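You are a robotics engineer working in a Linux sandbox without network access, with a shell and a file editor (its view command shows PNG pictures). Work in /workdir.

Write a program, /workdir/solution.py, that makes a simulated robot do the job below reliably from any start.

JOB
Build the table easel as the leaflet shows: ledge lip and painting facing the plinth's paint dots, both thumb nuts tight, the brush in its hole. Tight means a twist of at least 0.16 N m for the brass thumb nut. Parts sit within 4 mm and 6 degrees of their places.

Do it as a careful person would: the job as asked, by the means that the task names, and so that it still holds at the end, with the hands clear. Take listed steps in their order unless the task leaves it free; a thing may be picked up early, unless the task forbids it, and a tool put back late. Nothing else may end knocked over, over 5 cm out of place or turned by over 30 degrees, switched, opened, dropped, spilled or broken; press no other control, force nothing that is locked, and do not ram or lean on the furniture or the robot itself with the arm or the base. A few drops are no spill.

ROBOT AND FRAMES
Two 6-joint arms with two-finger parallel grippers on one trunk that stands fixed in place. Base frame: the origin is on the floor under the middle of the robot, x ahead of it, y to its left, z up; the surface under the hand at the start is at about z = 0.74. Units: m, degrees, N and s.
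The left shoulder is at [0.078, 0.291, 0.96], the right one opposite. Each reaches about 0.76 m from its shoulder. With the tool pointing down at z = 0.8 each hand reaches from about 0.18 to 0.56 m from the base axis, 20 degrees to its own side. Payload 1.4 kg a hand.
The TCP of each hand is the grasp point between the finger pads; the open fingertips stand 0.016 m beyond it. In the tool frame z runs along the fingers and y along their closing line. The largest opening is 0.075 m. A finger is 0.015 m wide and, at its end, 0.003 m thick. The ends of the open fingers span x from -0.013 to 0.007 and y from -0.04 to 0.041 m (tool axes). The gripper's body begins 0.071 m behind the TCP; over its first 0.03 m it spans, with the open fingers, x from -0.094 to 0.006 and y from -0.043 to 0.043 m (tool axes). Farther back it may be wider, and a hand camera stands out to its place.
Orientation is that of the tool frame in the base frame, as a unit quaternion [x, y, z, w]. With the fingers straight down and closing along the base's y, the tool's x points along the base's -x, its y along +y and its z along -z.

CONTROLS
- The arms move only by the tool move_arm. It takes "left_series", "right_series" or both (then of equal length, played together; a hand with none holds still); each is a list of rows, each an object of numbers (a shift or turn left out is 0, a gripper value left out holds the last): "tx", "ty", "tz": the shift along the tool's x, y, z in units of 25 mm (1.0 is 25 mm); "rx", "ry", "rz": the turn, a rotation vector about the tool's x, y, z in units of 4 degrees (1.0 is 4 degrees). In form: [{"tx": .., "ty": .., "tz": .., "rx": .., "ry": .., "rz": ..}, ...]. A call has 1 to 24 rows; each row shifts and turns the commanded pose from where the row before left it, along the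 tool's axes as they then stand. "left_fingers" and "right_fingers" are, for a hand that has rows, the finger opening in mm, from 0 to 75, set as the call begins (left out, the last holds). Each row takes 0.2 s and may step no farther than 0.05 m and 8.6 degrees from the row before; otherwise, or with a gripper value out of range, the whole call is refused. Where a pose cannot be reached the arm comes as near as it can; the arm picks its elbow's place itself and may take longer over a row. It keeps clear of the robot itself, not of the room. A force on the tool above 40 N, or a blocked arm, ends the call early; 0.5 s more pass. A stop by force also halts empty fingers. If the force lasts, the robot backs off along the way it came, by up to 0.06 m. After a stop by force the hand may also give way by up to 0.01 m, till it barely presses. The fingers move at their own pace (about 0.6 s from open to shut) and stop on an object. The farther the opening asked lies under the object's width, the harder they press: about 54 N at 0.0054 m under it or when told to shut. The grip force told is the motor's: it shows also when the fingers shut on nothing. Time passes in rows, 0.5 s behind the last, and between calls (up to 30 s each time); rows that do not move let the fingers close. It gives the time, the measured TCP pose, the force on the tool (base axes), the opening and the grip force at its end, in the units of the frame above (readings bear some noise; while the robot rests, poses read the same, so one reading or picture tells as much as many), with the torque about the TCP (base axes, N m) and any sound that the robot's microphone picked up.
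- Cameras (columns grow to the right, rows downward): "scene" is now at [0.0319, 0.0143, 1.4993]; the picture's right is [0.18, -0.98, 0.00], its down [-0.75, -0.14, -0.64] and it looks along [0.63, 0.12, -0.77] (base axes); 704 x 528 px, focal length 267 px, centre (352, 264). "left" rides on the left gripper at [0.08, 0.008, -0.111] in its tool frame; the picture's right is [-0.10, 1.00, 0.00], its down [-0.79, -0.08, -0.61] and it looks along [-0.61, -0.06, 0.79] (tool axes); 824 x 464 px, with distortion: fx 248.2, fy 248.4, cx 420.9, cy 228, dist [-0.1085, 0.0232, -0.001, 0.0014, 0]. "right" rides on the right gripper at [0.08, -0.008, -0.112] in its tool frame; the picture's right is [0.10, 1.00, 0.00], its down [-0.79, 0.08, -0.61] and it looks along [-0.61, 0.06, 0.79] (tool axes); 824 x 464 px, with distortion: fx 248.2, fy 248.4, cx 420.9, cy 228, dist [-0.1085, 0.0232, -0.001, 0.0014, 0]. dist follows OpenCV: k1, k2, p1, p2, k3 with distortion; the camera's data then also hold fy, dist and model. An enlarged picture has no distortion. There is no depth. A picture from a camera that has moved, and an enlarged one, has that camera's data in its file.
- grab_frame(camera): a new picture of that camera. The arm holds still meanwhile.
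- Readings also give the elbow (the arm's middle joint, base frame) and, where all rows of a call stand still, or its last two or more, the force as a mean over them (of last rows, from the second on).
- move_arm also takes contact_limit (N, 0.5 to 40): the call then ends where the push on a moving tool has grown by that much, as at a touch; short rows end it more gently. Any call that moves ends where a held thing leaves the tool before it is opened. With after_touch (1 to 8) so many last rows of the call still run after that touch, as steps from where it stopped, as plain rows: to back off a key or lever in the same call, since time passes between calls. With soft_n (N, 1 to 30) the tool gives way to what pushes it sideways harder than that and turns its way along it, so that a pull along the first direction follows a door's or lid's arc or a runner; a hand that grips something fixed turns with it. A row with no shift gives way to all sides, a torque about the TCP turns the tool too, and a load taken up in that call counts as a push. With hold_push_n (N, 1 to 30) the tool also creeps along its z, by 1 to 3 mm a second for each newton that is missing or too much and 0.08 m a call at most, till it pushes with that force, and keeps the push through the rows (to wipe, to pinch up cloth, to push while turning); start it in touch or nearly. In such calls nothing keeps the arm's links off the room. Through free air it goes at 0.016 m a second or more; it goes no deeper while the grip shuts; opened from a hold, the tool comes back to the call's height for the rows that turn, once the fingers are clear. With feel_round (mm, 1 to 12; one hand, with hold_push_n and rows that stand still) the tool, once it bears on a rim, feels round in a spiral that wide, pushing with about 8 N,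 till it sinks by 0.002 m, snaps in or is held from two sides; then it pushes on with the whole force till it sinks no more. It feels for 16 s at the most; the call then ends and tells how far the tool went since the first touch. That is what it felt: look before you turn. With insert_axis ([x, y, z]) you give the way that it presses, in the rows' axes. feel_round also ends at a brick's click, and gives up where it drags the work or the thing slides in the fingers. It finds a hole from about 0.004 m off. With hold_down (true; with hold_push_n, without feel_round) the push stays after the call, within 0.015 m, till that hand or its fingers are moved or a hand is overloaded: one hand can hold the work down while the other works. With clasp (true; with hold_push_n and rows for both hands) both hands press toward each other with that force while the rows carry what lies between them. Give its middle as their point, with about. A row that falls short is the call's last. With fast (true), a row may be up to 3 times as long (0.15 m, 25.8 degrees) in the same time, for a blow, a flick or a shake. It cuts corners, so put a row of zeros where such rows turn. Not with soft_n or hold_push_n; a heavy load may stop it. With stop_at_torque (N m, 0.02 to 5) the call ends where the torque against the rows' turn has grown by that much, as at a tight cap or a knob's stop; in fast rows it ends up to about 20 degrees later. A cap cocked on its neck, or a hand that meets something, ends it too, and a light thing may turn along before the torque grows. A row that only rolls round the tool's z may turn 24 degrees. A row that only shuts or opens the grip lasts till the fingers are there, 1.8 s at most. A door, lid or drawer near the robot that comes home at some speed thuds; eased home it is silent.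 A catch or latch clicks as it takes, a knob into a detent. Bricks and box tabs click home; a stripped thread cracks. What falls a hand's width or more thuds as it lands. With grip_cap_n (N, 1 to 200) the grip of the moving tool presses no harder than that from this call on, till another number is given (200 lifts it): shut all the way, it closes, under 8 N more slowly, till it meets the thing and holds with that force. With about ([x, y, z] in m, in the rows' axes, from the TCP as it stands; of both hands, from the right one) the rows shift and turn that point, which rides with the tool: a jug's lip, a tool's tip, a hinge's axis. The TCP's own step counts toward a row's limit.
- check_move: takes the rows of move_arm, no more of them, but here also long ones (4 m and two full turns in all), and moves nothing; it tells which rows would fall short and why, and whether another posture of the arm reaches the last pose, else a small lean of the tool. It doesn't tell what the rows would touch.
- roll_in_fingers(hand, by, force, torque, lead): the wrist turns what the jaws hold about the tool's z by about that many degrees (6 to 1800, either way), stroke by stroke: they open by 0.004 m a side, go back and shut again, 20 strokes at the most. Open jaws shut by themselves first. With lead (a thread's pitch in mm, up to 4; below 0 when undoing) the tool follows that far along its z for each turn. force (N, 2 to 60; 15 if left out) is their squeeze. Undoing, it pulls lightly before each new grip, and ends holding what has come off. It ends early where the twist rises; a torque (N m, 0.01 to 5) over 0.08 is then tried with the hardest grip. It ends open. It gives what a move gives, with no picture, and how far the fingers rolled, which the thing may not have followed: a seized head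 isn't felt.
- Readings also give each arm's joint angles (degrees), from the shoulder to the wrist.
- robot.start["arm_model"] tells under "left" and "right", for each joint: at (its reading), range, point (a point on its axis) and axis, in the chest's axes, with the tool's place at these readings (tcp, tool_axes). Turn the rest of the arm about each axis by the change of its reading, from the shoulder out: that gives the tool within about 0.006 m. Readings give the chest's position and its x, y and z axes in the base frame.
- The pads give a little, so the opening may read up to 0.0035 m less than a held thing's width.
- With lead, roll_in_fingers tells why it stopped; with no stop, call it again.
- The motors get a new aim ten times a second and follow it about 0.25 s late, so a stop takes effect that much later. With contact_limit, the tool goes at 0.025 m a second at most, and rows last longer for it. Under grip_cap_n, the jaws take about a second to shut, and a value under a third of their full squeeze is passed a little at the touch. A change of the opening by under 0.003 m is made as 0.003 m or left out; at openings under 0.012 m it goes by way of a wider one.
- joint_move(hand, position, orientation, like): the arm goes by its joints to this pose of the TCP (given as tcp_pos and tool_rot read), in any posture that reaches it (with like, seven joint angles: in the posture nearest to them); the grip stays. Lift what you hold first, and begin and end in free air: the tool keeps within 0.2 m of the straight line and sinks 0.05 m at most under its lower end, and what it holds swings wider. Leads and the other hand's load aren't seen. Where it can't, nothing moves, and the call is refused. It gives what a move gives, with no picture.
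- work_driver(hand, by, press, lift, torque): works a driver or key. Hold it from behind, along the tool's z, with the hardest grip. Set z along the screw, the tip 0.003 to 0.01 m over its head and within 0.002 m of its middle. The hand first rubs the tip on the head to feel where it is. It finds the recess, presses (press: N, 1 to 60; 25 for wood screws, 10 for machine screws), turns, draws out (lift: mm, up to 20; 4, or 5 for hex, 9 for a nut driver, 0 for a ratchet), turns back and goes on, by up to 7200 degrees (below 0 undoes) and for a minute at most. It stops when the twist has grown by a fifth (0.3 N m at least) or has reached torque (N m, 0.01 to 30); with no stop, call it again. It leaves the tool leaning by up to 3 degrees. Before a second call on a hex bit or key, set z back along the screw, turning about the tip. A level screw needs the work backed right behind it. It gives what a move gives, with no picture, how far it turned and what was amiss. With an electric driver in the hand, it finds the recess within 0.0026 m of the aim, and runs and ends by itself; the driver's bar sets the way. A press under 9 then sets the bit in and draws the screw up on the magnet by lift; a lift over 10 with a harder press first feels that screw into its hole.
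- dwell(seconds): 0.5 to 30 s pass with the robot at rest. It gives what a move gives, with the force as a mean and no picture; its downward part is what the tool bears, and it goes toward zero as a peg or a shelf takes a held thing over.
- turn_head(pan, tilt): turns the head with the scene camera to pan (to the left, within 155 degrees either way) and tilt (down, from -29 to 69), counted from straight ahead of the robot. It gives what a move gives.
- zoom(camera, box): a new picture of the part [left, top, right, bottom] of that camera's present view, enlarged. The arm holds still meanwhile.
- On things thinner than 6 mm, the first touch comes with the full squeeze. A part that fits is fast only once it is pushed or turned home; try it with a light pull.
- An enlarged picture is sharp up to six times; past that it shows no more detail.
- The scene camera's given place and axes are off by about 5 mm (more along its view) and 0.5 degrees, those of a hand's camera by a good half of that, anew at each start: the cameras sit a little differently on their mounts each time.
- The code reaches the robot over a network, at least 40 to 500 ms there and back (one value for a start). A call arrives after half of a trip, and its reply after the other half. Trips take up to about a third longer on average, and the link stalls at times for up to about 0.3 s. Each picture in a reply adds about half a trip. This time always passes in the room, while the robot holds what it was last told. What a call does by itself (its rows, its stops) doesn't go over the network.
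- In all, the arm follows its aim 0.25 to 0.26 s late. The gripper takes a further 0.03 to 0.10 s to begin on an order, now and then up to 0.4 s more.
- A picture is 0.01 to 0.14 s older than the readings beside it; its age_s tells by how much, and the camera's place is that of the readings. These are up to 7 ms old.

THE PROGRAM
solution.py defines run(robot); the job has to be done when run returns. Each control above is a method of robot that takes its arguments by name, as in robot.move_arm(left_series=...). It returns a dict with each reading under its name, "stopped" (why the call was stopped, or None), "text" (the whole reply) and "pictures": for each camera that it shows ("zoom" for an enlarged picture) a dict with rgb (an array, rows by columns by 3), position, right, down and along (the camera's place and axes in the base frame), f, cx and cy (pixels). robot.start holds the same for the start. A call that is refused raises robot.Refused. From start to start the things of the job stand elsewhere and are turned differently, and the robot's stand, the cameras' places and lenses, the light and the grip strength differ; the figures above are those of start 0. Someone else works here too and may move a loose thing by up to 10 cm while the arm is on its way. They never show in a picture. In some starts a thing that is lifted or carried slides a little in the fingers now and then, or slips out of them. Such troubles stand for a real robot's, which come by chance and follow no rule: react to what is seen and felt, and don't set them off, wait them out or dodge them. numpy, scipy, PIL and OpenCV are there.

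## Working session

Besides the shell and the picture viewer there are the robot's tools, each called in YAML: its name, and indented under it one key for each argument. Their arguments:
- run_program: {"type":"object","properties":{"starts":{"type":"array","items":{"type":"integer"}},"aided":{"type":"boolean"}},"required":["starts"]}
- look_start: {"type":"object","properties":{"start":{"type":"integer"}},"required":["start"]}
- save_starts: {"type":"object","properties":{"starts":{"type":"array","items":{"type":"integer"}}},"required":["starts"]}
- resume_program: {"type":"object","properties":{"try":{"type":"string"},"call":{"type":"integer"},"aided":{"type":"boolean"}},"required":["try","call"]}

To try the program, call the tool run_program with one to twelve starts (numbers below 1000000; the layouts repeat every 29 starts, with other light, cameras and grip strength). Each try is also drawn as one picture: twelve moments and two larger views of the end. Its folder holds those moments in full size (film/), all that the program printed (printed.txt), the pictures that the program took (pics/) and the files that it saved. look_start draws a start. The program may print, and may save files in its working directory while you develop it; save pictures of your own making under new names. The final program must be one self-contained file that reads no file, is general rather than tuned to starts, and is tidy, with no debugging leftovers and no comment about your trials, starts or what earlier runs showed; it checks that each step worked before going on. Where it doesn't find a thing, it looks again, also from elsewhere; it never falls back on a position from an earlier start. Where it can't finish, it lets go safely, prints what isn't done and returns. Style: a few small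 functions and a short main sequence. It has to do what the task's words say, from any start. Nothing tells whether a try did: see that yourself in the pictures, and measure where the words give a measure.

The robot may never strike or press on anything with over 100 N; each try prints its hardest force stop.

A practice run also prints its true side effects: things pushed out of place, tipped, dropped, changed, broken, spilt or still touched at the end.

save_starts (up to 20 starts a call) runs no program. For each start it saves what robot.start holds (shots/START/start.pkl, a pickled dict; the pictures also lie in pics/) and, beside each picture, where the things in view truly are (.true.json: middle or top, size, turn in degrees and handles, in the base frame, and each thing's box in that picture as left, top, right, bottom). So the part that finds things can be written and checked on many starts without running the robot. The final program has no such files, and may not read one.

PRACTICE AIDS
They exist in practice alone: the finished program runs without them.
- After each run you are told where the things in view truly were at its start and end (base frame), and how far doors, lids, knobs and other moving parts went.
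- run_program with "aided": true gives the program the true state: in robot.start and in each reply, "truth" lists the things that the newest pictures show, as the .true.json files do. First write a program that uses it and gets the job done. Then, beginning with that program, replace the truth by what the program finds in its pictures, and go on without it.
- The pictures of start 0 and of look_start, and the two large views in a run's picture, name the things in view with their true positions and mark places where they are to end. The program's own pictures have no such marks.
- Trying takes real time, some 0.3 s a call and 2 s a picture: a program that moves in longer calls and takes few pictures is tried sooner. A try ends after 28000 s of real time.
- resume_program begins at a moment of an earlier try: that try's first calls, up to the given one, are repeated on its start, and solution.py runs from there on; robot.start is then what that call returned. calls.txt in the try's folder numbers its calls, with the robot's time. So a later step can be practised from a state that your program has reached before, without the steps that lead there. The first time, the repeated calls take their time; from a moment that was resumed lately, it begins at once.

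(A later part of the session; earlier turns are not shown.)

```bash
cd /workdir; cat src/f_plan.py src/d_world.py
```

```text
# ---------------------------------------------------------------- planning

def clearance(moving, fixed, enough=20.0):
    """For each of a row of placings, how far the moving bodies keep from the fixed ones."""
    def inside(shape, poses, other):
        middle, radius = (shape.low + shape.high) / 2, norm(shape.high - shape.low) / 2
        near = np.flatnonzero((gaps > -3) & (other.distance(apply(poses, middle[None])[:, 0]) < radius + enough))
        for rows in np.array_split(near, len(near) // 200 + 1):
            points = apply(poses[rows], shape.points)
            close = ((points > other.low - enough) & (points < other.high + enough)).all(-1)
            np.minimum.at(gaps, rows[np.nonzero(close)[0]], other.distance(points[close]))

    gaps = np.full(len(moving[0][1]), enough)
    for other, T in fixed:
        for shape, poses in moving[::-1]:
            if shape is not LINKS[0] or other is SHAPES['room']:
                inside(shape, inv(T) @ poses, other)
                if other.spacing < 20:
                    inside(other, inv(poses) @ T, shape)
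    return gaps


def route(arm, goal, fixed):
    """Corners, in joint angles, of a way to goal on which the arm and what it holds keep clear."""
    def gaps(q):
        bodies = arm.bodies(q)
        if arm.held:
            bodies.append((arm.held.shape, bodies[-1][1] @ inv(arm.pose()) @ arm.held.pose()))
        return clearance(bodies, fixed, 30.0)

    def wanted(q):
        return np.minimum(25, np.minimum(*[gap - 1 + 0.6 * abs(q - end).max(1) for gap, end in zip(at_ends, ends)]))

    def vias(end, other):
        """The end itself, and free places above it, nearer the robot, and round about."""
        raised, room = arm.solve(shift(*box((0, -70), [0], (25, 60, 110, 170, 240)).T) @ arm.links(end)[-1])
        swung = rng.normal([0, -0.5, -0.2, 0.3, 0, 0], [0.3, 0.4, 0.5, 0.5, 0.3, 0.3], (24, 6))
        swung = end + np.linspace(5, 60, 24)[:, None] * swung + rng.uniform(0, 0.4, (24, 1)) * (other - end)
        q = np.vstack([raised[room > 3], np.clip(swung, LIMITS[0] + [8, 45, 45, 5, 12, 5], LIMITS[1] - 10)])
        return [tuple(joints) for joints in [end, *q[(gaps(q) > wanted(q)) & (margin(q) > 0)]]]

    @functools.cache
    def lack(a, b):
        q = np.linspace(a, b, int(abs(np.subtract(a, b)).max() / 2.5) + 2)
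        want, gap = wanted(q), gaps(q)
        return np.inf if (gap < np.minimum(1, want - 3)).any() else max(0, (want - gap).max())

    ends, best = np.array([arm.q, goal]), (14, None)
    at_ends = gaps(ends)
    ways = [(tuple(arm.q), a, b, tuple(goal)) for a, b in itertools.product(vias(*ends), vias(*ends[::-1]))]
    ways.sort(key=lambda way: norm(np.diff(way, axis=0) * [1, 1, 1, 0.7, 0.6, 0.25], axis=1).sum())
    for way in ways:
        legs = (way[:2], way[2:], way[1:3])
        if all(lack(*leg) < best[0] for leg in legs):
            best = max(lack(*leg) for leg in legs), way
        if best[0] < 0.5 or lack.cache_info().currsize > 250:
            break
    if best[1] is None:
        raise NoWay(f'no free way for the {arm.name} arm')
    return np.array(best[1][1:])


class Grasps:
    """The ways to hold a part: tool poses in its frame, with a cost each. Fingers that are set askew turn the part."""

    def __init__(self, kind, width, points, headings, tilts, skews=(0,), shies=(8,)):
        self.width, self.opening = width, min(75, width + 20)
        rows = list(itertools.product(enumerate(points), headings, tilts, shies))
        held = np.array([shift(*p) @ pointing(heading, tilt)[0] @ shift(z=-shy) for (_, p), heading, tilt, shy in rows])
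        cost = np.array([0.3 * rank + abs(tilt) / 90 + 4 * (tilt < -70) + (shy - shies[0]) / 3
                         for (rank, _), _, tilt, shy in rows])
        fits = clearance([(hand_shape(self.opening), held)], [(SHAPES[kind], UP)]) > 4
        self.held, self.skew = np.tile(held[fits], (len(skews), 1, 1)), np.repeat(skews, fits.sum())
        self.taken, self.cost = self.held.copy(), np.tile(cost[fits], len(skews)) + abs(self.skew) / 6
        self.taken[:, :3, :3] = (turn('z', self.skew) @ self.held)[:, :3, :3]
        if kind == 'spacer':  # either end may count as its top
            steep = lean(self.held) < 140
            self.taken = np.vstack([self.taken, turn('x', 180) @ self.taken[steep]])
            self.held, self.skew, self.cost = (np.concatenate([a, a[steep]]) for a in (self.held, self.skew, self.cost))
        lying = RESTS[kind][0][0]
        lowest = apply(lying @ self.held, hand_shape(width).corners)[..., 2].min(1)
        self.undercut = np.maximum(0, apply(lying, SHAPES[kind].corners)[:, 2].min() - lowest)


ALL_ROUND, SQUARE, ALONG = range(0, 360, 15), range(0, 360, 90), (-90, 90)
OFFSETS = (0, 15, -15, 30, -30)
GRASPS = {
    'upright': Grasps('upright', 16, [(0, 0, z) for z in (20, 35, 0, -20)], SQUARE, [-90, -75, *range(40, 101, 5)],
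                      shies=(4, 11, 13.5)),
    'spacer': Grasps('spacer', 30, [(0, 0, 1), (0, 0, 5)], SQUARE, range(-70, 81, 5), (0, 15, -15, 30, -30)),
    'ledge': Grasps('ledge', 54, [(-10.6, y, 2) for y in OFFSETS], ALONG, range(-40, 51, 5)),
    'clamp bar': Grasps('clamp bar', 32, [(0, y, 1) for y in OFFSETS], ALONG, range(-40, 51, 5), shies=(8, 11)),
    'rail': Grasps('rail', 24, [(0, y, 1) for y in OFFSETS], ALONG, range(-40, 51, 5), shies=(8, 12.5)),
    'canvas': Grasps('canvas', 12, [(0, y, 30) for y in (0, 20, -20, 40, -40)], ALONG, range(-40, 91, 10),
                     (0, 7, -7, 14, -14, 20, -20)),
    'nut': Grasps('nut', 28, [(0, 0, 2.5)], ALL_ROUND, range(-70, 71, 7), shies=(10, 13)),
    'brush': Grasps('brush', 11, [(0, 0, 10), (0, 0, -10)], ALL_ROUND, [-80, *range(20, 91, 10)], shies=(4, 11.5, 13.5)),
}


def backed_off(T, distance=45.0):
    """Tool poses drawn back and up."""
    way = [0, 0, 1] - T[..., :3, 2]
    return shift(*np.moveaxis(distance * way / norm(way, axis=-1, keepdims=True), -1, 0)) @ T


def strain(arm, stages, opening, fixed, wanted=True, spare=0):
    """The cost of standing at a series of stages, each a row of tool poses: infinite where the arm cannot."""
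    solved = [arm.solve(T) for T in stages]
    room = np.min([room for _, room in solved], 0)
    cost = np.where((room > 2 + spare) & wanted, np.maximum(0, 12 - room) ** 2 / 60, np.inf)
    for q, _ in solved:
        left = np.isfinite(cost)
        moving = arm.bodies(q[left], opening)
        for body in fixed * bool(left.any()):
            wish = 5.0 if body[0] in SUPPORTS else 11.0
            gaps = clearance(moving, [body], wish)
            cost[left] += np.where(gaps > 0.5 + spare, 1.7 * (1 - gaps / wish) ** 2, np.inf)
    return cost


def pick_costs(arm, kind, T, fixed):
    """For each grasp, the cost of taking up or setting down a part that lies at T."""
    grasps = GRASPS[kind]
    tools = T @ grasps.taken
    stages = [tools, backed_off(tools), backed_off(tools, 20), shift(z=35) @ tools]
    return grasps.cost + strain(arm, stages, grasps.opening, fixed)


def place_costs(arm, kind, seat, held, fixed, spare=0):
    """For each tool pose in the part, the best way to lower it to its seat: cost, turn and height of letting go."""
    fitting = FITTINGS[kind]
    tools, back = np.unique(products(fitting.turns, held).round(3) + 0, axis=0, return_inverse=True)
    cost, lowest, going = np.zeros(len(tools)), np.full(len(tools), np.inf), np.ones(len(tools), bool)
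    for height in np.linspace(fitting.depth + 15, 0, int(fitting.depth / 12) + 3):
        here = strain(arm, [shift(z=height) @ seat @ tools], GRASPS[kind].width + 10, fixed, going, spare)
        going &= np.isfinite(here)
        cost[going], lowest[going] = np.maximum(cost, here)[going], height
    cost = np.where(lowest <= fitting.slide, cost + lowest / 25 + 3 * (lowest > 78), np.inf)
    back = back.reshape(len(fitting.turns), -1)
    best = cost[back].argmin(0)
    chosen = back[best, np.arange(len(held))]
    return cost[chosen], fitting.turns[best], lowest[chosen]


class Fitting:
    """How a part goes in, at places and a height on the plinth. Above its seat it comes clear of everything at
    depth, and meets the rims of other things at the heights of the mouths.
    It may be left to slide the last part of the way."""

    def __init__(self, places, height, depth, mouths, slide, symmetry):
        self.seats, self.depth, self.mouths, self.slide = [shift(*p, height) for p in places], depth, mouths, slide
        self.turns = turn('z', np.arange(symmetry) * 360 / symmetry)


POSTS, MIDDLE = [(POST_X, POST_Y), (POST_X, -POST_Y)], [(POST_X, 0)]
FITTINGS = {'upright': Fitting(POSTS, 83, 20, {'plinth': 20}, 0, 4), 'spacer': Fitting(POSTS, 12, 186, {'upright': 160}, 110, 4),
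            'ledge': Fitting(MIDDLE, 32, 162, {'upright': 136}, 100, 1), 'canvas': Fitting(MIDDLE, 82, 12, {'ledge': 8}, 0, 1),
            'clamp bar': Fitting(MIDDLE, 135, 58, {'upright': 33, 'canvas': 5}, 0, 2),
            'rail': Fitting(MIDDLE, 165, 26, {'upright': 26}, 0, 2), 'nut': Fitting(POSTS, 185, 9, {'rail': 9}, 0, 24),
            'brush': Fitting([BRUSH_HOLE], 47.5, 20, {'plinth': 20}, 0, 24)}


# ---------------------------------------------------------------- what is where

class Belief:
    """The small errors of every pose and calibration, estimated together as in a Kalman filter."""

    def __init__(self):
        self.x, self.P, self.table_front = np.zeros(0), np.zeros((0, 0)), 100.0

    def claim(self, count):
        self.x, self.P = np.pad(self.x, (0, count)), np.pad(self.P, (0, count))
        return np.arange(len(self.x) - count, len(self.x))

    def fade(self, slots, keep, covariance):
        self.x[slots] *= keep
        self.P[slots] *= keep
        self.P[:, slots] *= keep
        self.P[np.ix_(slots, slots)] += covariance

    def predict(self, camera, thing):
        """The thing's pose in the camera, and how it depends on the errors."""
        states = self.x + np.eye(len(self.x) + 1, len(self.x), -1) * 1e-3
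        poses = inv(camera.pose(states)) @ thing.pose(states)
        return poses[0], untwist(inv(poses[0]) @ poses[1:]).T / 1e-3

    def update(self, camera, thing, seen, noise, fixed):
        """Takes in a sighting, unless it is too unlikely. The fixed errors stay as they are."""
        start = self.x.copy()
        for _ in range(3):
            expected, H = self.predict(camera, thing)
            surprise = untwist(inv(expected) @ seen) + H @ (self.x - start)
            weight = inv(H @ self.P @ H.T + noise)
            gain = self.P @ H.T @ weight
            gain[fixed] = 0
            self.x = start + gain @ surprise
        if surprise @ weight @ surprise > 45:
            self.x = start
            return False
        rest = np.eye(len(start)) - gain @ H
        self.P = rest @ self.P @ rest.T + gain @ noise @ gain.T
        return True


belief = Belief()


def spread(sigma, axes=UP):
    """The covariance of a twist in the given axes, from its deviations along their parent's axes."""
    back = np.kron(np.eye(2), axes[:3, :3].T)
    return back * np.square(sigma) @ back.T


class Thing:
    """A part or a camera. It stands on the table or rides on a parent: an arm or the plinth."""

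    def __init__(self, kind):
        self.kind, self.shape, self.slots = kind, SHAPES.get(kind), belief.claim(6)
        self.base, self.parent, self.seat, self.known = shift(450, 100, TABLE), None, None, False
        self.fallen, self.tried = False, {'left': 0, 'right': 0}  # tried: how often a hand has used each grasp

    def own(self, state=None):
        return self.base @ twist((belief.x if state is None else state)[..., self.slots])

    def pose(self, state=None):
        return self.parent.pose(state) @ self.own(state) if self.parent else self.own(state)

    def put(self, T, sigma, parent=None):
        self.parent, self.base, self.known = parent, inv(parent.pose()) @ T if parent else T, True
        belief.fade(self.slots, 0, spread(sigma, self.base))
        return self

    def lose(self):
        self.put(self.pose(), np.zeros(6))
        self.known, self.seat = False, None

    def loosen(self, sigma):
        belief.fade(self.slots, 1, spread(sigma, self.base))


def sight_test(view, camera, shape, bodies):
    """A test of whether points of the shape are in the picture and clear of the bodies (shapes with poses)."""
    camera = camera.pose()

    def in_sight(T, points, own=True):
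        clear = view.holds(view.pixels(apply(T, points))) & (apply(T, points)[:, 2] > 10)
        for other, place, grow in [(shape, camera @ T, -0.3)] * own + bodies:
            there = inv(place) @ camera
            clear[clear] = ~other.hides(there[:3, 3], apply(there @ T, points[clear]), grow)
        return clear
    return in_sight


def guesses(view, shape, rest, centre, reach, bodies):
    """Likely poses, with scores, of a shape that lies as in rest but anywhere within reach of centre."""
    to_camera, radius = inv(view.camera.pose()), norm(shape.high - shape.low) / 2
    spots, colours = apply(rest, shape.spots[:, 0]), shape.spot_colours
    upward = np.flatnonzero(shape.spots[:, 1] @ rest[2, :3] > -0.5)
    tops = upward[shape.spots[upward, 1] @ rest[2, :3] > min(0.7, (shape.spots[:, 1] @ rest[2, :3]).max() - 0.1)]
    main, key = np.bincount(colours[tops]).argmax(), colours[tops].min()
    keys = upward[colours[upward] == key]
    keys = keys[spots[keys, 2] > np.sort(spots[keys, 2])[-6:][0] - 1]
    grid = np.stack(np.meshgrid(*[np.arange(-reach, reach, 2.0) + c for c in centre[:2]], spots[keys, 2].mean()), -1)
    grid = grid[grid[..., 0] > belief.table_front]
    grid = grid[view.sample(view.pixels(apply(to_camera, grid)), key + 2) > 0.3]
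    around = view.pixels(apply(to_camera, grid[:, None] + level(circle(0, 0, 12 if key != main else 7, 8), 0)))
    edgy = np.hypot(view.sample(around, 0, 1), view.sample(around, 1, 1)).max(1) > 0.4
    grid = rng.permutation(grid[edgy & (view.sample(around, main + 2).mean(1) > 0.25)])[:3000]
    grid = grid[sight_test(view, view.camera, shape, bodies)(to_camera, grid, False)]
    if not len(grid):
        return []
    count = min(len(grid) * int(radius / 2), 20000)
    poses = (shift(*np.resize(grid, (count, 3)).T[:2]) @ turn('z', rng.uniform(0, 360, count))
             @ shift(*-spots[rng.choice(keys, count)].T[:2]) @ rest)
    edges = shape.edges[(shape.edges[:, 2:4] @ rest[2, :3]).max(1) > -0.5]
    edges = some(edges[showing(edges, to_camera @ some(poses, 6)).any(0)], 48)
    chosen = np.concatenate([some(upward[colours[upward] == c], 12) for c in set(colours[upward])])
    coarse = np.log2(view.focal[0] / np.median(apply(to_camera, grid)[:, 2]) * min(radius / 6, 6))
    for stage, step in enumerate((9, 4.5, 2, 0)):
        blur = int(np.clip(coarse - 0.6 * stage + 0.5, 0, 5))
        scores = view.colour_score(shape.spots[chosen], colours[chosen], to_camera @ poses, max(blur - 2, 0))
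        poses, scores = (a[np.argsort(-scores)[:1500]] for a in (poses, scores))
        scores = 0.5 * scores + view.edge_score(edges, to_camera @ poses, blur) - taken(view, shape, poses, bodies)
        order = np.argsort(-scores)
        cells = np.c_[poses[order, :2, 3] / max(8, radius / 4), poses[order, :2, :2].reshape(-1, 4) * 2].round()
        best = order[np.sort(np.unique(cells, axis=0, return_index=True)[1])[:20 - 5 * stage]]
        if not step:
            return list(zip(scores[best], poses[best]))
        poses = np.repeat(poses[best], 60, 0)
        jitter = rng.normal(0, step, (len(poses), 4)) * [1, 1, 0.5, min(60 / radius, 2)] * rng.random((len(poses), 1))
        poses[:, :3, :3] = (turn('z', jitter[:, 3]) @ poses)[:, :3, :3]
        poses[:, :3, 3] += jitter[:, :3]


def taken(view, shape, poses, bodies):
    """Whether what the picture shows at each pose belongs to a part that is known already."""
    eye, filled = view.camera.pose()[:3, 3], np.zeros(len(poses), bool)
    for other, T, _ in bodies:
        near = norm(poses[:, :3, 3] - T[:3, 3], axis=1) < norm(other.high) + 40
        if other in PART_SHAPES and near.any():
            points = apply(poses[near], 0.7 * some(shape.edges, 9)[:, 0]).reshape(-1, 3)
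            points += 30 * (points - eye) / norm(points - eye, axis=1, keepdims=True)
            covered = other.hides(apply(inv(T), eye[None])[0], apply(inv(T), points), 1)
            filled[near] |= covered.reshape(-1, 9).mean(1) > 0.7
    return filled


def sighting(view, thing, T, covariance, bodies):
    """Fits the thing near T, a pose in the camera. Gives a score from 0 to 1, the pose and its noise."""
    shape, in_sight = thing.shape, sight_test(view, view.camera, thing.shape, bodies)
    seen, noise, score = fit(view, shape, T, covariance, in_sight)
    shown = in_sight(seen, shape.spots[:, 0]) & facing(shape.spots[:, 0], shape.spots[:, 1], seen)
    if shown.sum() > 3:
        score = 0.75 * score + 0.25 * view.colour_score(shape.spots[shown], shape.spot_colours[shown], seen)
    for patch in shape.plain:
        shown, eye = patch[in_sight(seen, patch)], inv(seen)[:3, 3]
        if len(shown) > 15 and eye @ patch.mean(0) > 0.5 * norm(eye) * norm(patch.mean(0)):
            score -= 0.3 * ramp(view.unevenness(apply(seen, shown)), 0.25, 0.45)
    size = norm(shape.high - shape.low)
    ray = np.r_[inv(seen)[:3, 3], 0, 0, 0] * (0.002 + 0.1 / size)
    return score, seen, noise + np.outer(ray, ray) + spread([0.1] * 3 + [0.03 + 12 / size] * 3)


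def heading_of(T, rest):
    """By how much the rest is turned about the vertical to match T."""
    if lean(rest) % 180 < 1:
        return yaw(T @ inv(rest))
    return np.degrees(np.arctan2(T[1, 2], T[0, 2]) - np.arctan2(rest[1, 2], rest[0, 2]))


def grounded(shape, T, eye, bodies):
    """The pose T, moved along the line of sight till the shape rests on the table or on what stands there."""
    below = [(other, P) for other, P, _ in bodies if other in SHAPES.values()]
    if shape is SHAPES['plinth'] or not any(other in BOARDS for other, _ in below):
        return T
    low, high = np.sort(apply(T, shape.corners)[:, 2])[[0, -1]]
    levels = TABLE + np.arange(0, 9 if high - low > 80 else 47, 2)
    poses = shift(*np.outer(T[:3, 3] - eye, (levels - low) / (T[2, 3] - eye[2]))) @ T
    middle, half = (shape.high + shape.low) / 2, (shape.high - shape.low) / 2
    soles = apply(poses, middle + (some(shape.points, 150) - middle) * np.maximum(1 - 9 / half, 0))
    soles[..., 2] = levels[:, None] + 1
    free = np.all([other.distance(apply(inv(P), soles)).min(1) > 0 for other, P in below], 0)
    return poses[free.argmax() if free.any() else -1]


def search(thing, views, centre, reach, bodies, enough=0.55):
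    """Looks for the thing within reach of centre, and puts it where it matches best. Gives the score."""
    def laid(T, view, rest):
        T = shift(*T[:3, 3]) @ turn('z', heading_of(T, rest)) @ shift(*-rest[:3, 3]) @ rest
        eye = view.camera.pose()[:3, 3]
        return grounded(shape, shift(*(T[:3, 3] - eye) * (rest[2, 3] - T[2, 3]) / (T[2, 3] - eye[2])) @ T, eye, bodies)

    def match(T, view, rest):
        camera, T = view.camera.pose(), laid(T, view, rest)
        depth = 0.012 * np.r_[(inv(T) @ camera)[:3, 3], 0, 0, 0]
        doubt = spread([4, 4, 4, tip, tip, 3], T) + np.outer(depth, depth)
        score, seen, noise = sighting(view, thing, inv(camera) @ T, doubt, bodies)
        edges = shape.edges[showing(shape.edges, seen)]
        shown = sight_test(view, view.camera, shape, bodies)(seen, edges[:, 0], False).mean()
        whole = view.holds(view.pixels(apply(seen, edges[:, 0]))).all()
        score *= min(1, 0.6 + 0.6 * shown) * (0.8 + 0.2 * whole) * ~taken(view, shape, camera @ seen[None], bodies)[0]
        return score, camera @ seen, view, rest, noise

    shape, (drop, tip) = thing.shape, WOBBLE.get(thing.kind, (5, 5))
    rests = [shift(z=TABLE + height) @ way for way, height in RESTS[thing.kind]]
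    found = [(*guess, view, rest) for view in views for rest in rests
             for guess in guesses(view, shape, rest, centre, reach, bodies)]
    matches = [match(*guess[1:]) for guess in sorted(found, key=lambda guess: -guess[0])[:4 + 2 * len(rests)]]
    if not matches:
        return 0
    _, T, view, rest, _ = max(matches, key=lambda m: m[0])
    matches += [match(T @ twin, view, rest) for twin in TWINS.get(thing.kind, [])]
    score, T, view, rest, noise = max(matches, key=lambda m: m[0])
    if score > enough:
        spin = 0 if thing.kind in ROUND and lean(rest) < 1 else 10
        thing.put(laid(T, view, rest), [30, 30, drop, tip, tip, spin])
        belief.update(view.camera, thing, inv(view.camera.pose()) @ T, noise, view.camera.slots)
    return score


ON_SIDE = turn('x', 90)
RESTS = {'plinth': [(UP, 26)], 'canvas': [(UP, 58)], 'brush': [(ON_SIDE, 8), (UP, 75.5)], 'ledge': [(UP, 24)],
         'clamp bar': [(UP, 24)], 'rail': [(UP, 21)], 'upright': [(ON_SIDE, 24)], 'spacer': [(UP, 16), (ON_SIDE, 19)],
         'nut': [(UP, 10), (turn('x', 50), 14), (ON_SIDE, 16)]}
WOBBLE = {'plinth': (0.01, 0.01), 'canvas': (1, 1), 'brush': (2, 1), 'spacer': (4, 10), 'nut': (4, 12), 'upright': (2, 0.7)}
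TWINS = {'upright': [shift(z=-26) @ turn('y', 180), UP], 'ledge': [turn('z', 180), shift(-21) @ turn('z', 180)]}
OVERTURNED = {'nut': (shift(z=2) @ turn('x', 180), 0), 'clamp bar': (turn('x', 180), 0.06)}  # with a bonus on the score
ROUND, BOARDS = ('nut', 'brush'), [SHAPES['bar board'], SHAPES['upright board']]
SUPPORTS = BOARDS + [SHAPES['room'], SHAPES['plinth']]
PART_SHAPES = [SHAPES[kind] for kind in RESTS if kind != 'plinth']
```

```bash
cd /workdir; cat src/i_fit.py src/j_job.py
```

```text
# ---------------------------------------------------------------- fitting a part

class Fitter(Handler):
    takers, rim = (), 0  # the fitted things that the part in hand is to go into or over, and the height where it meets them

    def waggle(self, thing, degrees):
        """Allows for the play of the uprights in the plinth, with which the whole easel sways."""
        if thing is self.plinth:
            return thing.loosen(degrees * NUDGED)
        foot = inv(shift(*thing.seat[:2, 3], -10)) @ thing.base
        sways = untwist(inv(foot) @ np.array([turn('x', degrees), turn('y', degrees)]) @ foot)
        belief.fade(thing.slots, 1, sways.T @ sways)
        thing.loosen(degrees * np.array([0.7, 0.7, 0.3, 0.3 + (thing.kind != 'upright'), 0.3, 0.7]))

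    def meet(self, thing, seat, kind):
        """Takes the things of this kind as those that the part is to meet next."""
        self.takers = [t for t in self.things if t.kind == kind
                       and (t is self.plinth or t.seat is not None and abs(t.seat[1, 3] - seat[1, 3]) < 100)]
        self.rim = seat[2, 3] + thing.shape.low[2] + FITTINGS[thing.kind].mouths[kind]
        for taker in self.takers:
            if taker.parent:
                self.waggle(taker.put(self.plinth.pose() @ taker.seat, [0.7, 0.7, 0.7, 0.3, 0.3, 0.5], self.plinth), 1)

    def goal(self, seat):
        """The seat in the base frame, moved to where the things that take the part are seen to stand."""
        ends = [(t, np.array([[POST_X, y, self.rim]])) for t in self.takers for y in (-POST_Y, POST_Y)
                if t.parent and max(abs(y - t.seat[1, 3]), abs(y - seat[1, 3])) < 100]
        if ends:
            moved = np.vstack([apply(t.own() @ inv(t.seat), end) - end for t, end in ends])
            seat = shift(*moved.mean(0)[:2]) @ seat @ turn('z', np.degrees((moved[0, 0] - moved[-1, 0]) / (2 * POST_Y)))
        return self.plinth.pose() @ seat

    def off(self, thing, seat):
        """How far the thing's foot lies off where it would be on its seat."""
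        return ((thing.pose() - self.goal(seat)) @ shift(z=thing.shape.low[2]))[:3, 3]

    def inspect(self, thing, seat):
        """Looks at the thing and at what takes it, with every camera that has it in view. Gives the scores."""
        foot = apply(thing.pose(), thing.shape.points[thing.shape.points[:, 2] < thing.shape.low[2] + 50])
        around, views = np.vstack([foot + [0, 0, -25], foot + [30, 30, 0], foot - [30, 30, 0]]), []
        for camera in [arm.camera for arm in sorted(self.arms, key=lambda arm: arm.held is None)] + [self.head]:
            lens, T = self.lenses[camera.kind], inv(camera.pose()) @ thing.pose()
            if sight_test(lens, camera, thing.shape, self.screens(thing))(T, thing.shape.points).mean() > 0.12:
                whole = [apply(thing.pose(), thing.shape.points)] * (thing.parent is camera.parent)
                views.append(self.look(camera, points=np.vstack([around] + whole)))
        for taker in self.takers:
            for degrees in (0.3, 1.2):
                self.waggle(taker, degrees)
                if sum(self.observe(taker, view) for view in views):
                    break
        for size in (0.06, 1) if thing.seat is None else [0]:
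            thing.loosen(size * SLID)
            scores = np.array([self.observe(thing, view) for view in views])
            if (scores > 0).sum() >= min(len(views), 2):
                break
        return scores

    def line_up(self, arm, seat, height, within=1):
        """Brings the held part to rest at a height above its seat, till it is seen to be right over it."""
        thing = arm.held
        for _ in range(3):
            tool = shift(z=height) @ self.goal(seat) @ inv(thing.own())
            if norm((tool - arm.pose())[:3, 3]) > 5:
                arm.line(shift(z=4) @ tool, 8)
            arm.settle(tool, 0.9 * within, tip=thing.own() @ shift(z=thing.shape.low[2]))
            self.inspect(thing, seat)
            if norm(self.off(thing, seat)[:2]) < within:
                break

    def carry(self, arm, seat, lowest):
        """Brings the held part over its seat, and the other hand's camera beside it."""
        thing, fitting = arm.held, FITTINGS[arm.held.kind]
        above, low = (shift(z=z) @ self.goal(seat) @ inv(thing.own()) for z in (fitting.depth + 15, lowest))
        self.go(arm, arm.joints(above))
        self.check_grip(arm)
        foot = apply(thing.pose(), some(thing.shape.points[thing.shape.points[:, 2] < thing.shape.low[2] + 3], 8))
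        sides = apply(thing.pose(), 1.04 * some(thing.shape.points[thing.shape.points[:, 2] < thing.shape.low[2] + 40], 24))
        self.watch(self.other(arm), np.vstack([foot - [0, 0, 5], foot - [0, 0, 12], sides]), arm.camera.pose()[:3, 3],
                   arm.bodies(arm.joints(low)) * (fitting.depth > 40))

    def press(self, arm, seat, height, force=0, sway=0):
        """Lowers the held part toward a height above its seat, pushing and circling. Gives the height it is at."""
        thing, now = arm.held, self.off(arm.held, seat)[2]
        part = np.linspace(0, 1, 13 if sway else int(abs(now - height) / 3) + 3)[1:]
        x, y = sway * abs(np.sin(np.pi * part)) ** 0.5 * [np.cos(4 * np.pi * part), np.sin(4 * np.pi * part)]
        poses = shift(x, y, now + part * (height - now)) @ self.goal(seat)
        arm.trace(arm.joints(poses @ inv(thing.own())), (0, 0, -force), thing.own() @ shift(z=thing.shape.low[2]))
        return self.off(thing, seat)[2]

    def rub(self, arm, seat, height, reach):
        """Rubs the held part lightly on the rim that it rests on, in a widening spiral."""
        thing, part = arm.held, np.linspace(0, 1, 23)
        radius = (reach + 2 * part - 1) * np.minimum(1, 12 * np.minimum(part, 1 - part))
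        poses = shift(radius * np.cos(20 * part), radius * np.sin(20 * part), height) @ self.goal(seat)
        poses = poses @ turn('z', radius / 8 * np.sin(31 * part))
        arm.trace(arm.joints(poses @ inv(thing.own())), (0, 0, -1.2), thing.own() @ shift(z=thing.shape.low[2]))

    def enter(self, arm, seat, mouth, free):
        """Gets the held part past a rim. If it hangs free, it is first lined up by sight."""
        thing, inside, dip, depth = arm.held, max(mouth - 6, 2.5), max(mouth - 10, -2), FITTINGS[arm.held.kind].depth
        for again, reach in enumerate((4, 4, 5, 6, 4, 8)):
            if free:
                if depth > mouth + 10 and again % 2 == 0:
                    self.line_up(arm, seat, depth + 9, 2.5)
                self.line_up(arm, seat, mouth + 5)
            elif again:
                self.press(arm, seat, mouth + 7)
            height = self.press(arm, seat, dip)
            if height > inside - 2:
                self.rub(arm, seat, height, reach)
                self.press(arm, seat, dip)
            self.inspect(thing, seat)
            *aside, height = self.off(thing, seat)
            if height < inside and norm(aside) < 4:
                return
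        raise Trouble(f'the {thing.kind} does not go in')

    def lower(self, arm, seat, height):
        """Slides the held part down to a height above its seat, shaking it where it binds."""
        now, stalls = self.off(arm.held, seat)[2], 0
        while now > height + 2 + stalls:
            aim = max(now - (8 if stalls else 15), height - 2)
            before, now = now, self.press(arm, seat, aim, 2 * stalls, 2 * (stalls > 0))
            stalls = stalls + 1 if now > before - 4 else 0
            if stalls > 1 and now < FITTINGS[arm.held.kind].slide / 2:
                return
            if stalls > 3:
                raise Trouble(f'the {arm.held.kind} binds')

    def confirm(self, arm, thing):
        """Makes sure that the thing is on its seat."""
        self.takers = ()
        for again in range(4):
            if again:
                self.park(self.other(arm))
                self.watch(arm, apply(thing.pose(), some(thing.shape.points, 16)))
                self.waggle(thing, 1)
            seen = np.maximum(self.inspect(thing, thing.seat) - 0.5, 0).sum() > 0.2
            if seen and np.max(apply(thing.own() - thing.seat, thing.shape.corners)[:, 2]) < 3:
                return
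        thing.seat, thing.fallen = None, True
        if not seen:
            thing.lose()
        raise Trouble(f'the {thing.kind} is not on its seat')

    def insert(self, arm, seat):
        """Puts the held part on its seat; where the grasp does not allow that, sets it down for a new one."""
        thing, fitting = arm.held, FITTINGS[arm.held.kind]
        cost, turned, lowest = (values[0] for values in place_costs(
            arm, thing.kind, self.plinth.pose() @ seat, inv(thing.own())[None], self.bodies(thing, *self.arms), -2))
        if np.isinf(cost):
            return self.set_down(arm, seat)
        seat = seat @ turned
        (kind, mouth), *later = fitting.mouths.items()
        self.meet(thing, seat, kind)
        self.carry(arm, seat, lowest)
        self.inspect(thing, seat)
        try:
            self.enter(arm, seat, mouth, True)
            for kind, mouth in later:
                self.meet(thing, seat, kind)
                self.inspect(thing, seat)
                self.lower(arm, seat, mouth + 6)
                self.enter(arm, seat, mouth, False)
            if fitting.slide:
                self.takers = ()
            self.lower(arm, seat, lowest)
        except Trouble:
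            if self.holds(arm):
                arm.line(shift(z=fitting.depth + 12 - self.off(thing, seat)[2]) @ arm.pose(), 5)
                raise
        self.release(arm).put(self.goal(seat), [0.5, 0.5, 1, 0.7, 0.7, 1], self.plinth).seat = seat
        self.withdraw(arm)
        self.confirm(arm, thing)


# ---------------------------------------------------------------- the steps of the job

TIGHT = 0.3  # N m beyond the friction of a free nut
NUT_HEIGHT = 178.0
EASEL = Shape(12).solid(box((0, 55), (-110, 110), (0, 190)))


class Builder(Fitter):
    fast = ()  # the nuts that are tight

    def clear_lane(self):
        """Moves parts away that lie where the plinth is to be drawn."""
        T = self.plinth.pose()
        lane = shift(np.linspace(WORK_X - T[0, 3] - 12, 0, 4)) @ T
        hook = T @ shift(45)
        for thing in [t for t in self.parts if t.known and t.seat is None]:
            ahead = (inv(T) @ thing.pose())[0, 3] < 60
            blocking = clearance([(self.plinth.shape, lane if ahead else hook[None])], [(thing.shape, thing.pose())])
            if blocking.min() < 2 and (ahead or abs(thing.pose()[1, 3] - T[1, 3]) < 70):
                self.set_down(self.pick(thing), keep_free=[(EASEL, lane[0])] + [(self.plinth.shape, P) for P in [*lane, hook]])

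    def draw_plinth(self):
        """Hooks the open fingertips behind the plinth and draws it near."""
        def hook(x):
            edge = shift(x, self.plinth.pose()[1, 3], TABLE + 26) @ shift(70)
            return edge @ pointing(0, tilts) @ shift(-7, 0, 16 / np.cos(np.radians(tilts)) - 16)

        self.mind_plinth()
        if self.plinth.pose()[0, 3] < WORK_X + 18:
            return
        self.clear_lane()
        tilts = np.arange(5.0, 55, 5)
        start, end = hook(self.plinth.pose()[0, 3] + 12), hook(WORK_X)
        fixed = self.bodies(self.plinth, *self.arms)
        costs = np.array([strain(arm, [shift(z=45) @ start, start, end], 75, fixed) + tilts / 15 for arm in self.arms])
        side, best = np.unravel_index(costs.argmin(), costs.shape)
        if np.isinf(costs.min()):
            raise Trouble('the plinth is out of reach')
        arm = self.arms[side]
        self.park(self.other(arm))
        arm.fingers(75)
        self.go(arm, arm.joints(shift(z=45) @ start[best]))
        if not self.see(self.plinth, arm.camera):
            raise Trouble('the plinth was not where it had been')
        arm.line(hook(self.plinth.pose()[0, 3] + 12)[best], 8)
        before = arm.pose()
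        arm.trace(arm.joints(between(before, end[best], 20)), np.outer(np.minimum(np.arange(20) / 4, 1), [-8, 0, -5]))
        self.plinth.put(shift(arm.pose()[0, 3] - before[0, 3] + 12) @ self.plinth.pose(), [8, 8, 0, 0, 0, 5])
        arm.line(shift(15) @ arm.pose())
        arm.line(shift(z=45) @ arm.pose())
        self.see(self.plinth, arm.camera)
        self.park(arm)
        self.mind_plinth()
        if self.plinth.pose()[0, 3] > WORK_X + 18:
            raise Trouble('the plinth did not come near enough')

    def next_part(self, kind):
        """The part and the seat to go on with, paired so that the other seat can be served too."""
        parts = [t for t in self.parts if t.kind == kind]
        loose = [t if t.known else self.locate(t) for t in parts if t.seat is None]
        seats = [seat for seat in FITTINGS[kind].seats
                 if not any(t.seat is not None and abs(t.seat[1, 3] - seat[1, 3]) < 1 for t in parts)]
        if len(loose) == 1:
            return loose[0], seats[0]
        costs = np.array([[min(self.choose(t, seat)[0], 30) for seat in seats] for t in loose])
        pairs = [(0, 0), (1, 1)] if np.trace(costs) < np.trace(costs[::-1]) else [(0, 1), (1, 0)]
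        part, seat = min(pairs, key=lambda pair: costs[pair])
        return loose[part], seats[seat]

    def fit(self, kind, count=1):
        """Fits parts of this kind till so many are on their seats."""
        for _ in range(4):
            if sum(t.kind == kind and t.seat is not None for t in self.parts) >= count:
                return
            thing, seat = self.next_part(kind)
            arm = self.pick(thing, seat)
            self.mind_plinth()
            self.insert(arm, seat)
        raise Trouble(f'no grasp brings the {kind} to its seat')

    def plan_strokes(self, centre):
        """The arm, the tilt and the widest run of falling headings at which a hand can turn a nut."""
        plans, headings = [], np.arange(270, -271, -7.5)
        for arm, tilt in itertools.product(self.arms, (13, 18, 8)):
            tools = centre @ pointing(headings, tilt) @ shift(z=-11)
            usable = np.isfinite(strain(arm, [shift(z=-7) @ tools, shift(z=12) @ tools], 42, [])).tolist()
            runs = [list(run) for ok, run in itertools.groupby(range(len(headings)), usable.__getitem__) if ok]
            if runs:
                run = max(runs, key=len)
                run = run[max(0, len(run) - 23) // 2:][:23]
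                plans.append((len(run) - abs(tilt - 13) / 2, arm, tilt, headings[run]))
        if not plans or max(plan[0] for plan in plans) < 4:
            raise Trouble('the nut is out of reach')
        return max(plans, key=lambda plan: plan[0])[1:]

    def stroke(self, arm, grip, headings, readings):
        """Turns the gripped nut, by small steps once it resists. Notes the torques, and tells whether it is tight."""
        heading = headings[0]
        while heading > headings[-1] + 1:
            free = np.median(readings)
            if min(readings[-2:]) > free + TIGHT:
                return True
            aim = headings[-1] if max(readings[-2:]) < free + 0.09 else heading - 3
            path = np.linspace(heading, aim, int((heading - aim) / 7.6) + 3)[1:]
            arm.trace(arm.joints(grip(path)), (0, 0, -1), **{'stop_at_torque': 0.15} if heading - aim > 3 else {})
            stopped = arm.reply['stopped']
            heading = path[abs(arm.joints(grip(path)) - arm.q).max(1).argmin()] if stopped else aim
            readings.append(free + 0.15 if stopped else arm.torque())
        return False

    def tighten(self, nut):
        """Screws the nut down, half a turn at a time, till it is tight."""
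        def grip(heading):
            return shift(z=sunk) @ centre @ pointing(heading, tilt) @ shift(z=-11)

        self.mind_plinth()
        centre, sunk = shift(*nut.pose()[:3, 3]) @ shift(z=2.5), 0
        arm, tilt, headings = self.plan_strokes(centre)
        self.park(self.other(arm))
        arm.fingers(44)
        self.go(arm, arm.joints(shift(z=12) @ grip(headings[0])[0]))
        self.see(nut, arm.camera)
        centre = shift(*(nut.pose() + self.plinth.pose() @ nut.seat)[:2, 3] / 2, centre[2, 3])
        arm.line(grip(headings[0])[0], 4)
        readings, tight, floor = [0.06] * 40, False, self.plinth.pose()[2, 3] + NUT_HEIGHT + 2.5 - centre[2, 3]
        for _ in range(int(3600 / np.ptp(headings))):
            arm.settle(grip(headings[0])[0], 2.5, [1, 1, 1])
            arm.fingers(0)
            gripped = arm.grips(GRASPS['nut'].width)
            tight = gripped and self.stroke(arm, grip, headings, readings)
            arm.relax()
            arm.fingers(44)
            if tight or not gripped:
                break
            sunk = max(sunk - np.ptp(headings) / 360, min(floor, 0))
            arm.trace(arm.joints(grip(headings[::-1])))
        nut.put(shift(z=(floor if tight else sunk) - 2.5) @ centre, [2, 2, 1 if tight else 3, 1, 1, 0], self.plinth)
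        self.withdraw(arm)
        self.confirm(arm, nut)
        if not tight:
            raise Trouble('the nut does not become tight')

    def fasten(self, count):
        """Puts the next nut on its stud and tightens it."""
        self.fit('nut', count)
        self.tighten(next(t for t in self.parts if t.kind == 'nut' and t.seat is not None and t not in self.fast))
        self.fast = [t for t in self.parts if t.kind == 'nut' and t.seat is not None]

    def attempt(self, step, *arguments, tries=7):
        for again in range(tries):
            try:
                if again:
                    self.recover()
                return step(*arguments)
            except (Trouble, self.robot.Refused) as trouble:
                problem = trouble
        raise Trouble(problem)

    def clear_away(self):
        self.park(*self.arms)


def run(robot):
    job = Builder(robot)
    steps = [('finding the parts', job.survey),
             ('calibrating the left arm', job.calibrate, job.arms[0]),
             ('calibrating the right arm', job.calibrate, job.arms[1]),
             ('drawing the plinth near', job.draw_plinth),
             ('first upright', job.fit, 'upright'), ('second upright', job.fit, 'upright', 2),
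             ('first spacer', job.fit, 'spacer'), ('second spacer', job.fit, 'spacer', 2),
             ('ledge', job.fit, 'ledge'), ('canvas', job.fit, 'canvas'),
             ('clamp bar', job.fit, 'clamp bar'), ('top rail', job.fit, 'rail'),
             ('first nut', job.fasten, 1), ('second nut', job.fasten, 2),
             ('brush', job.fit, 'brush'), ('moving the hands away', job.clear_away)]
    for number, (name, *step) in enumerate(steps):
        try:
            job.attempt(*step)
        except Trouble as trouble:
            print(f'Stopped: {trouble}. Not done:', ', '.join(step[0] for step in steps[number:]))
            with contextlib.suppress(Trouble):
                job.attempt(job.recover, tries=2)
                job.attempt(job.clear_away, tries=2)
            return
    print('The easel is built.')
```

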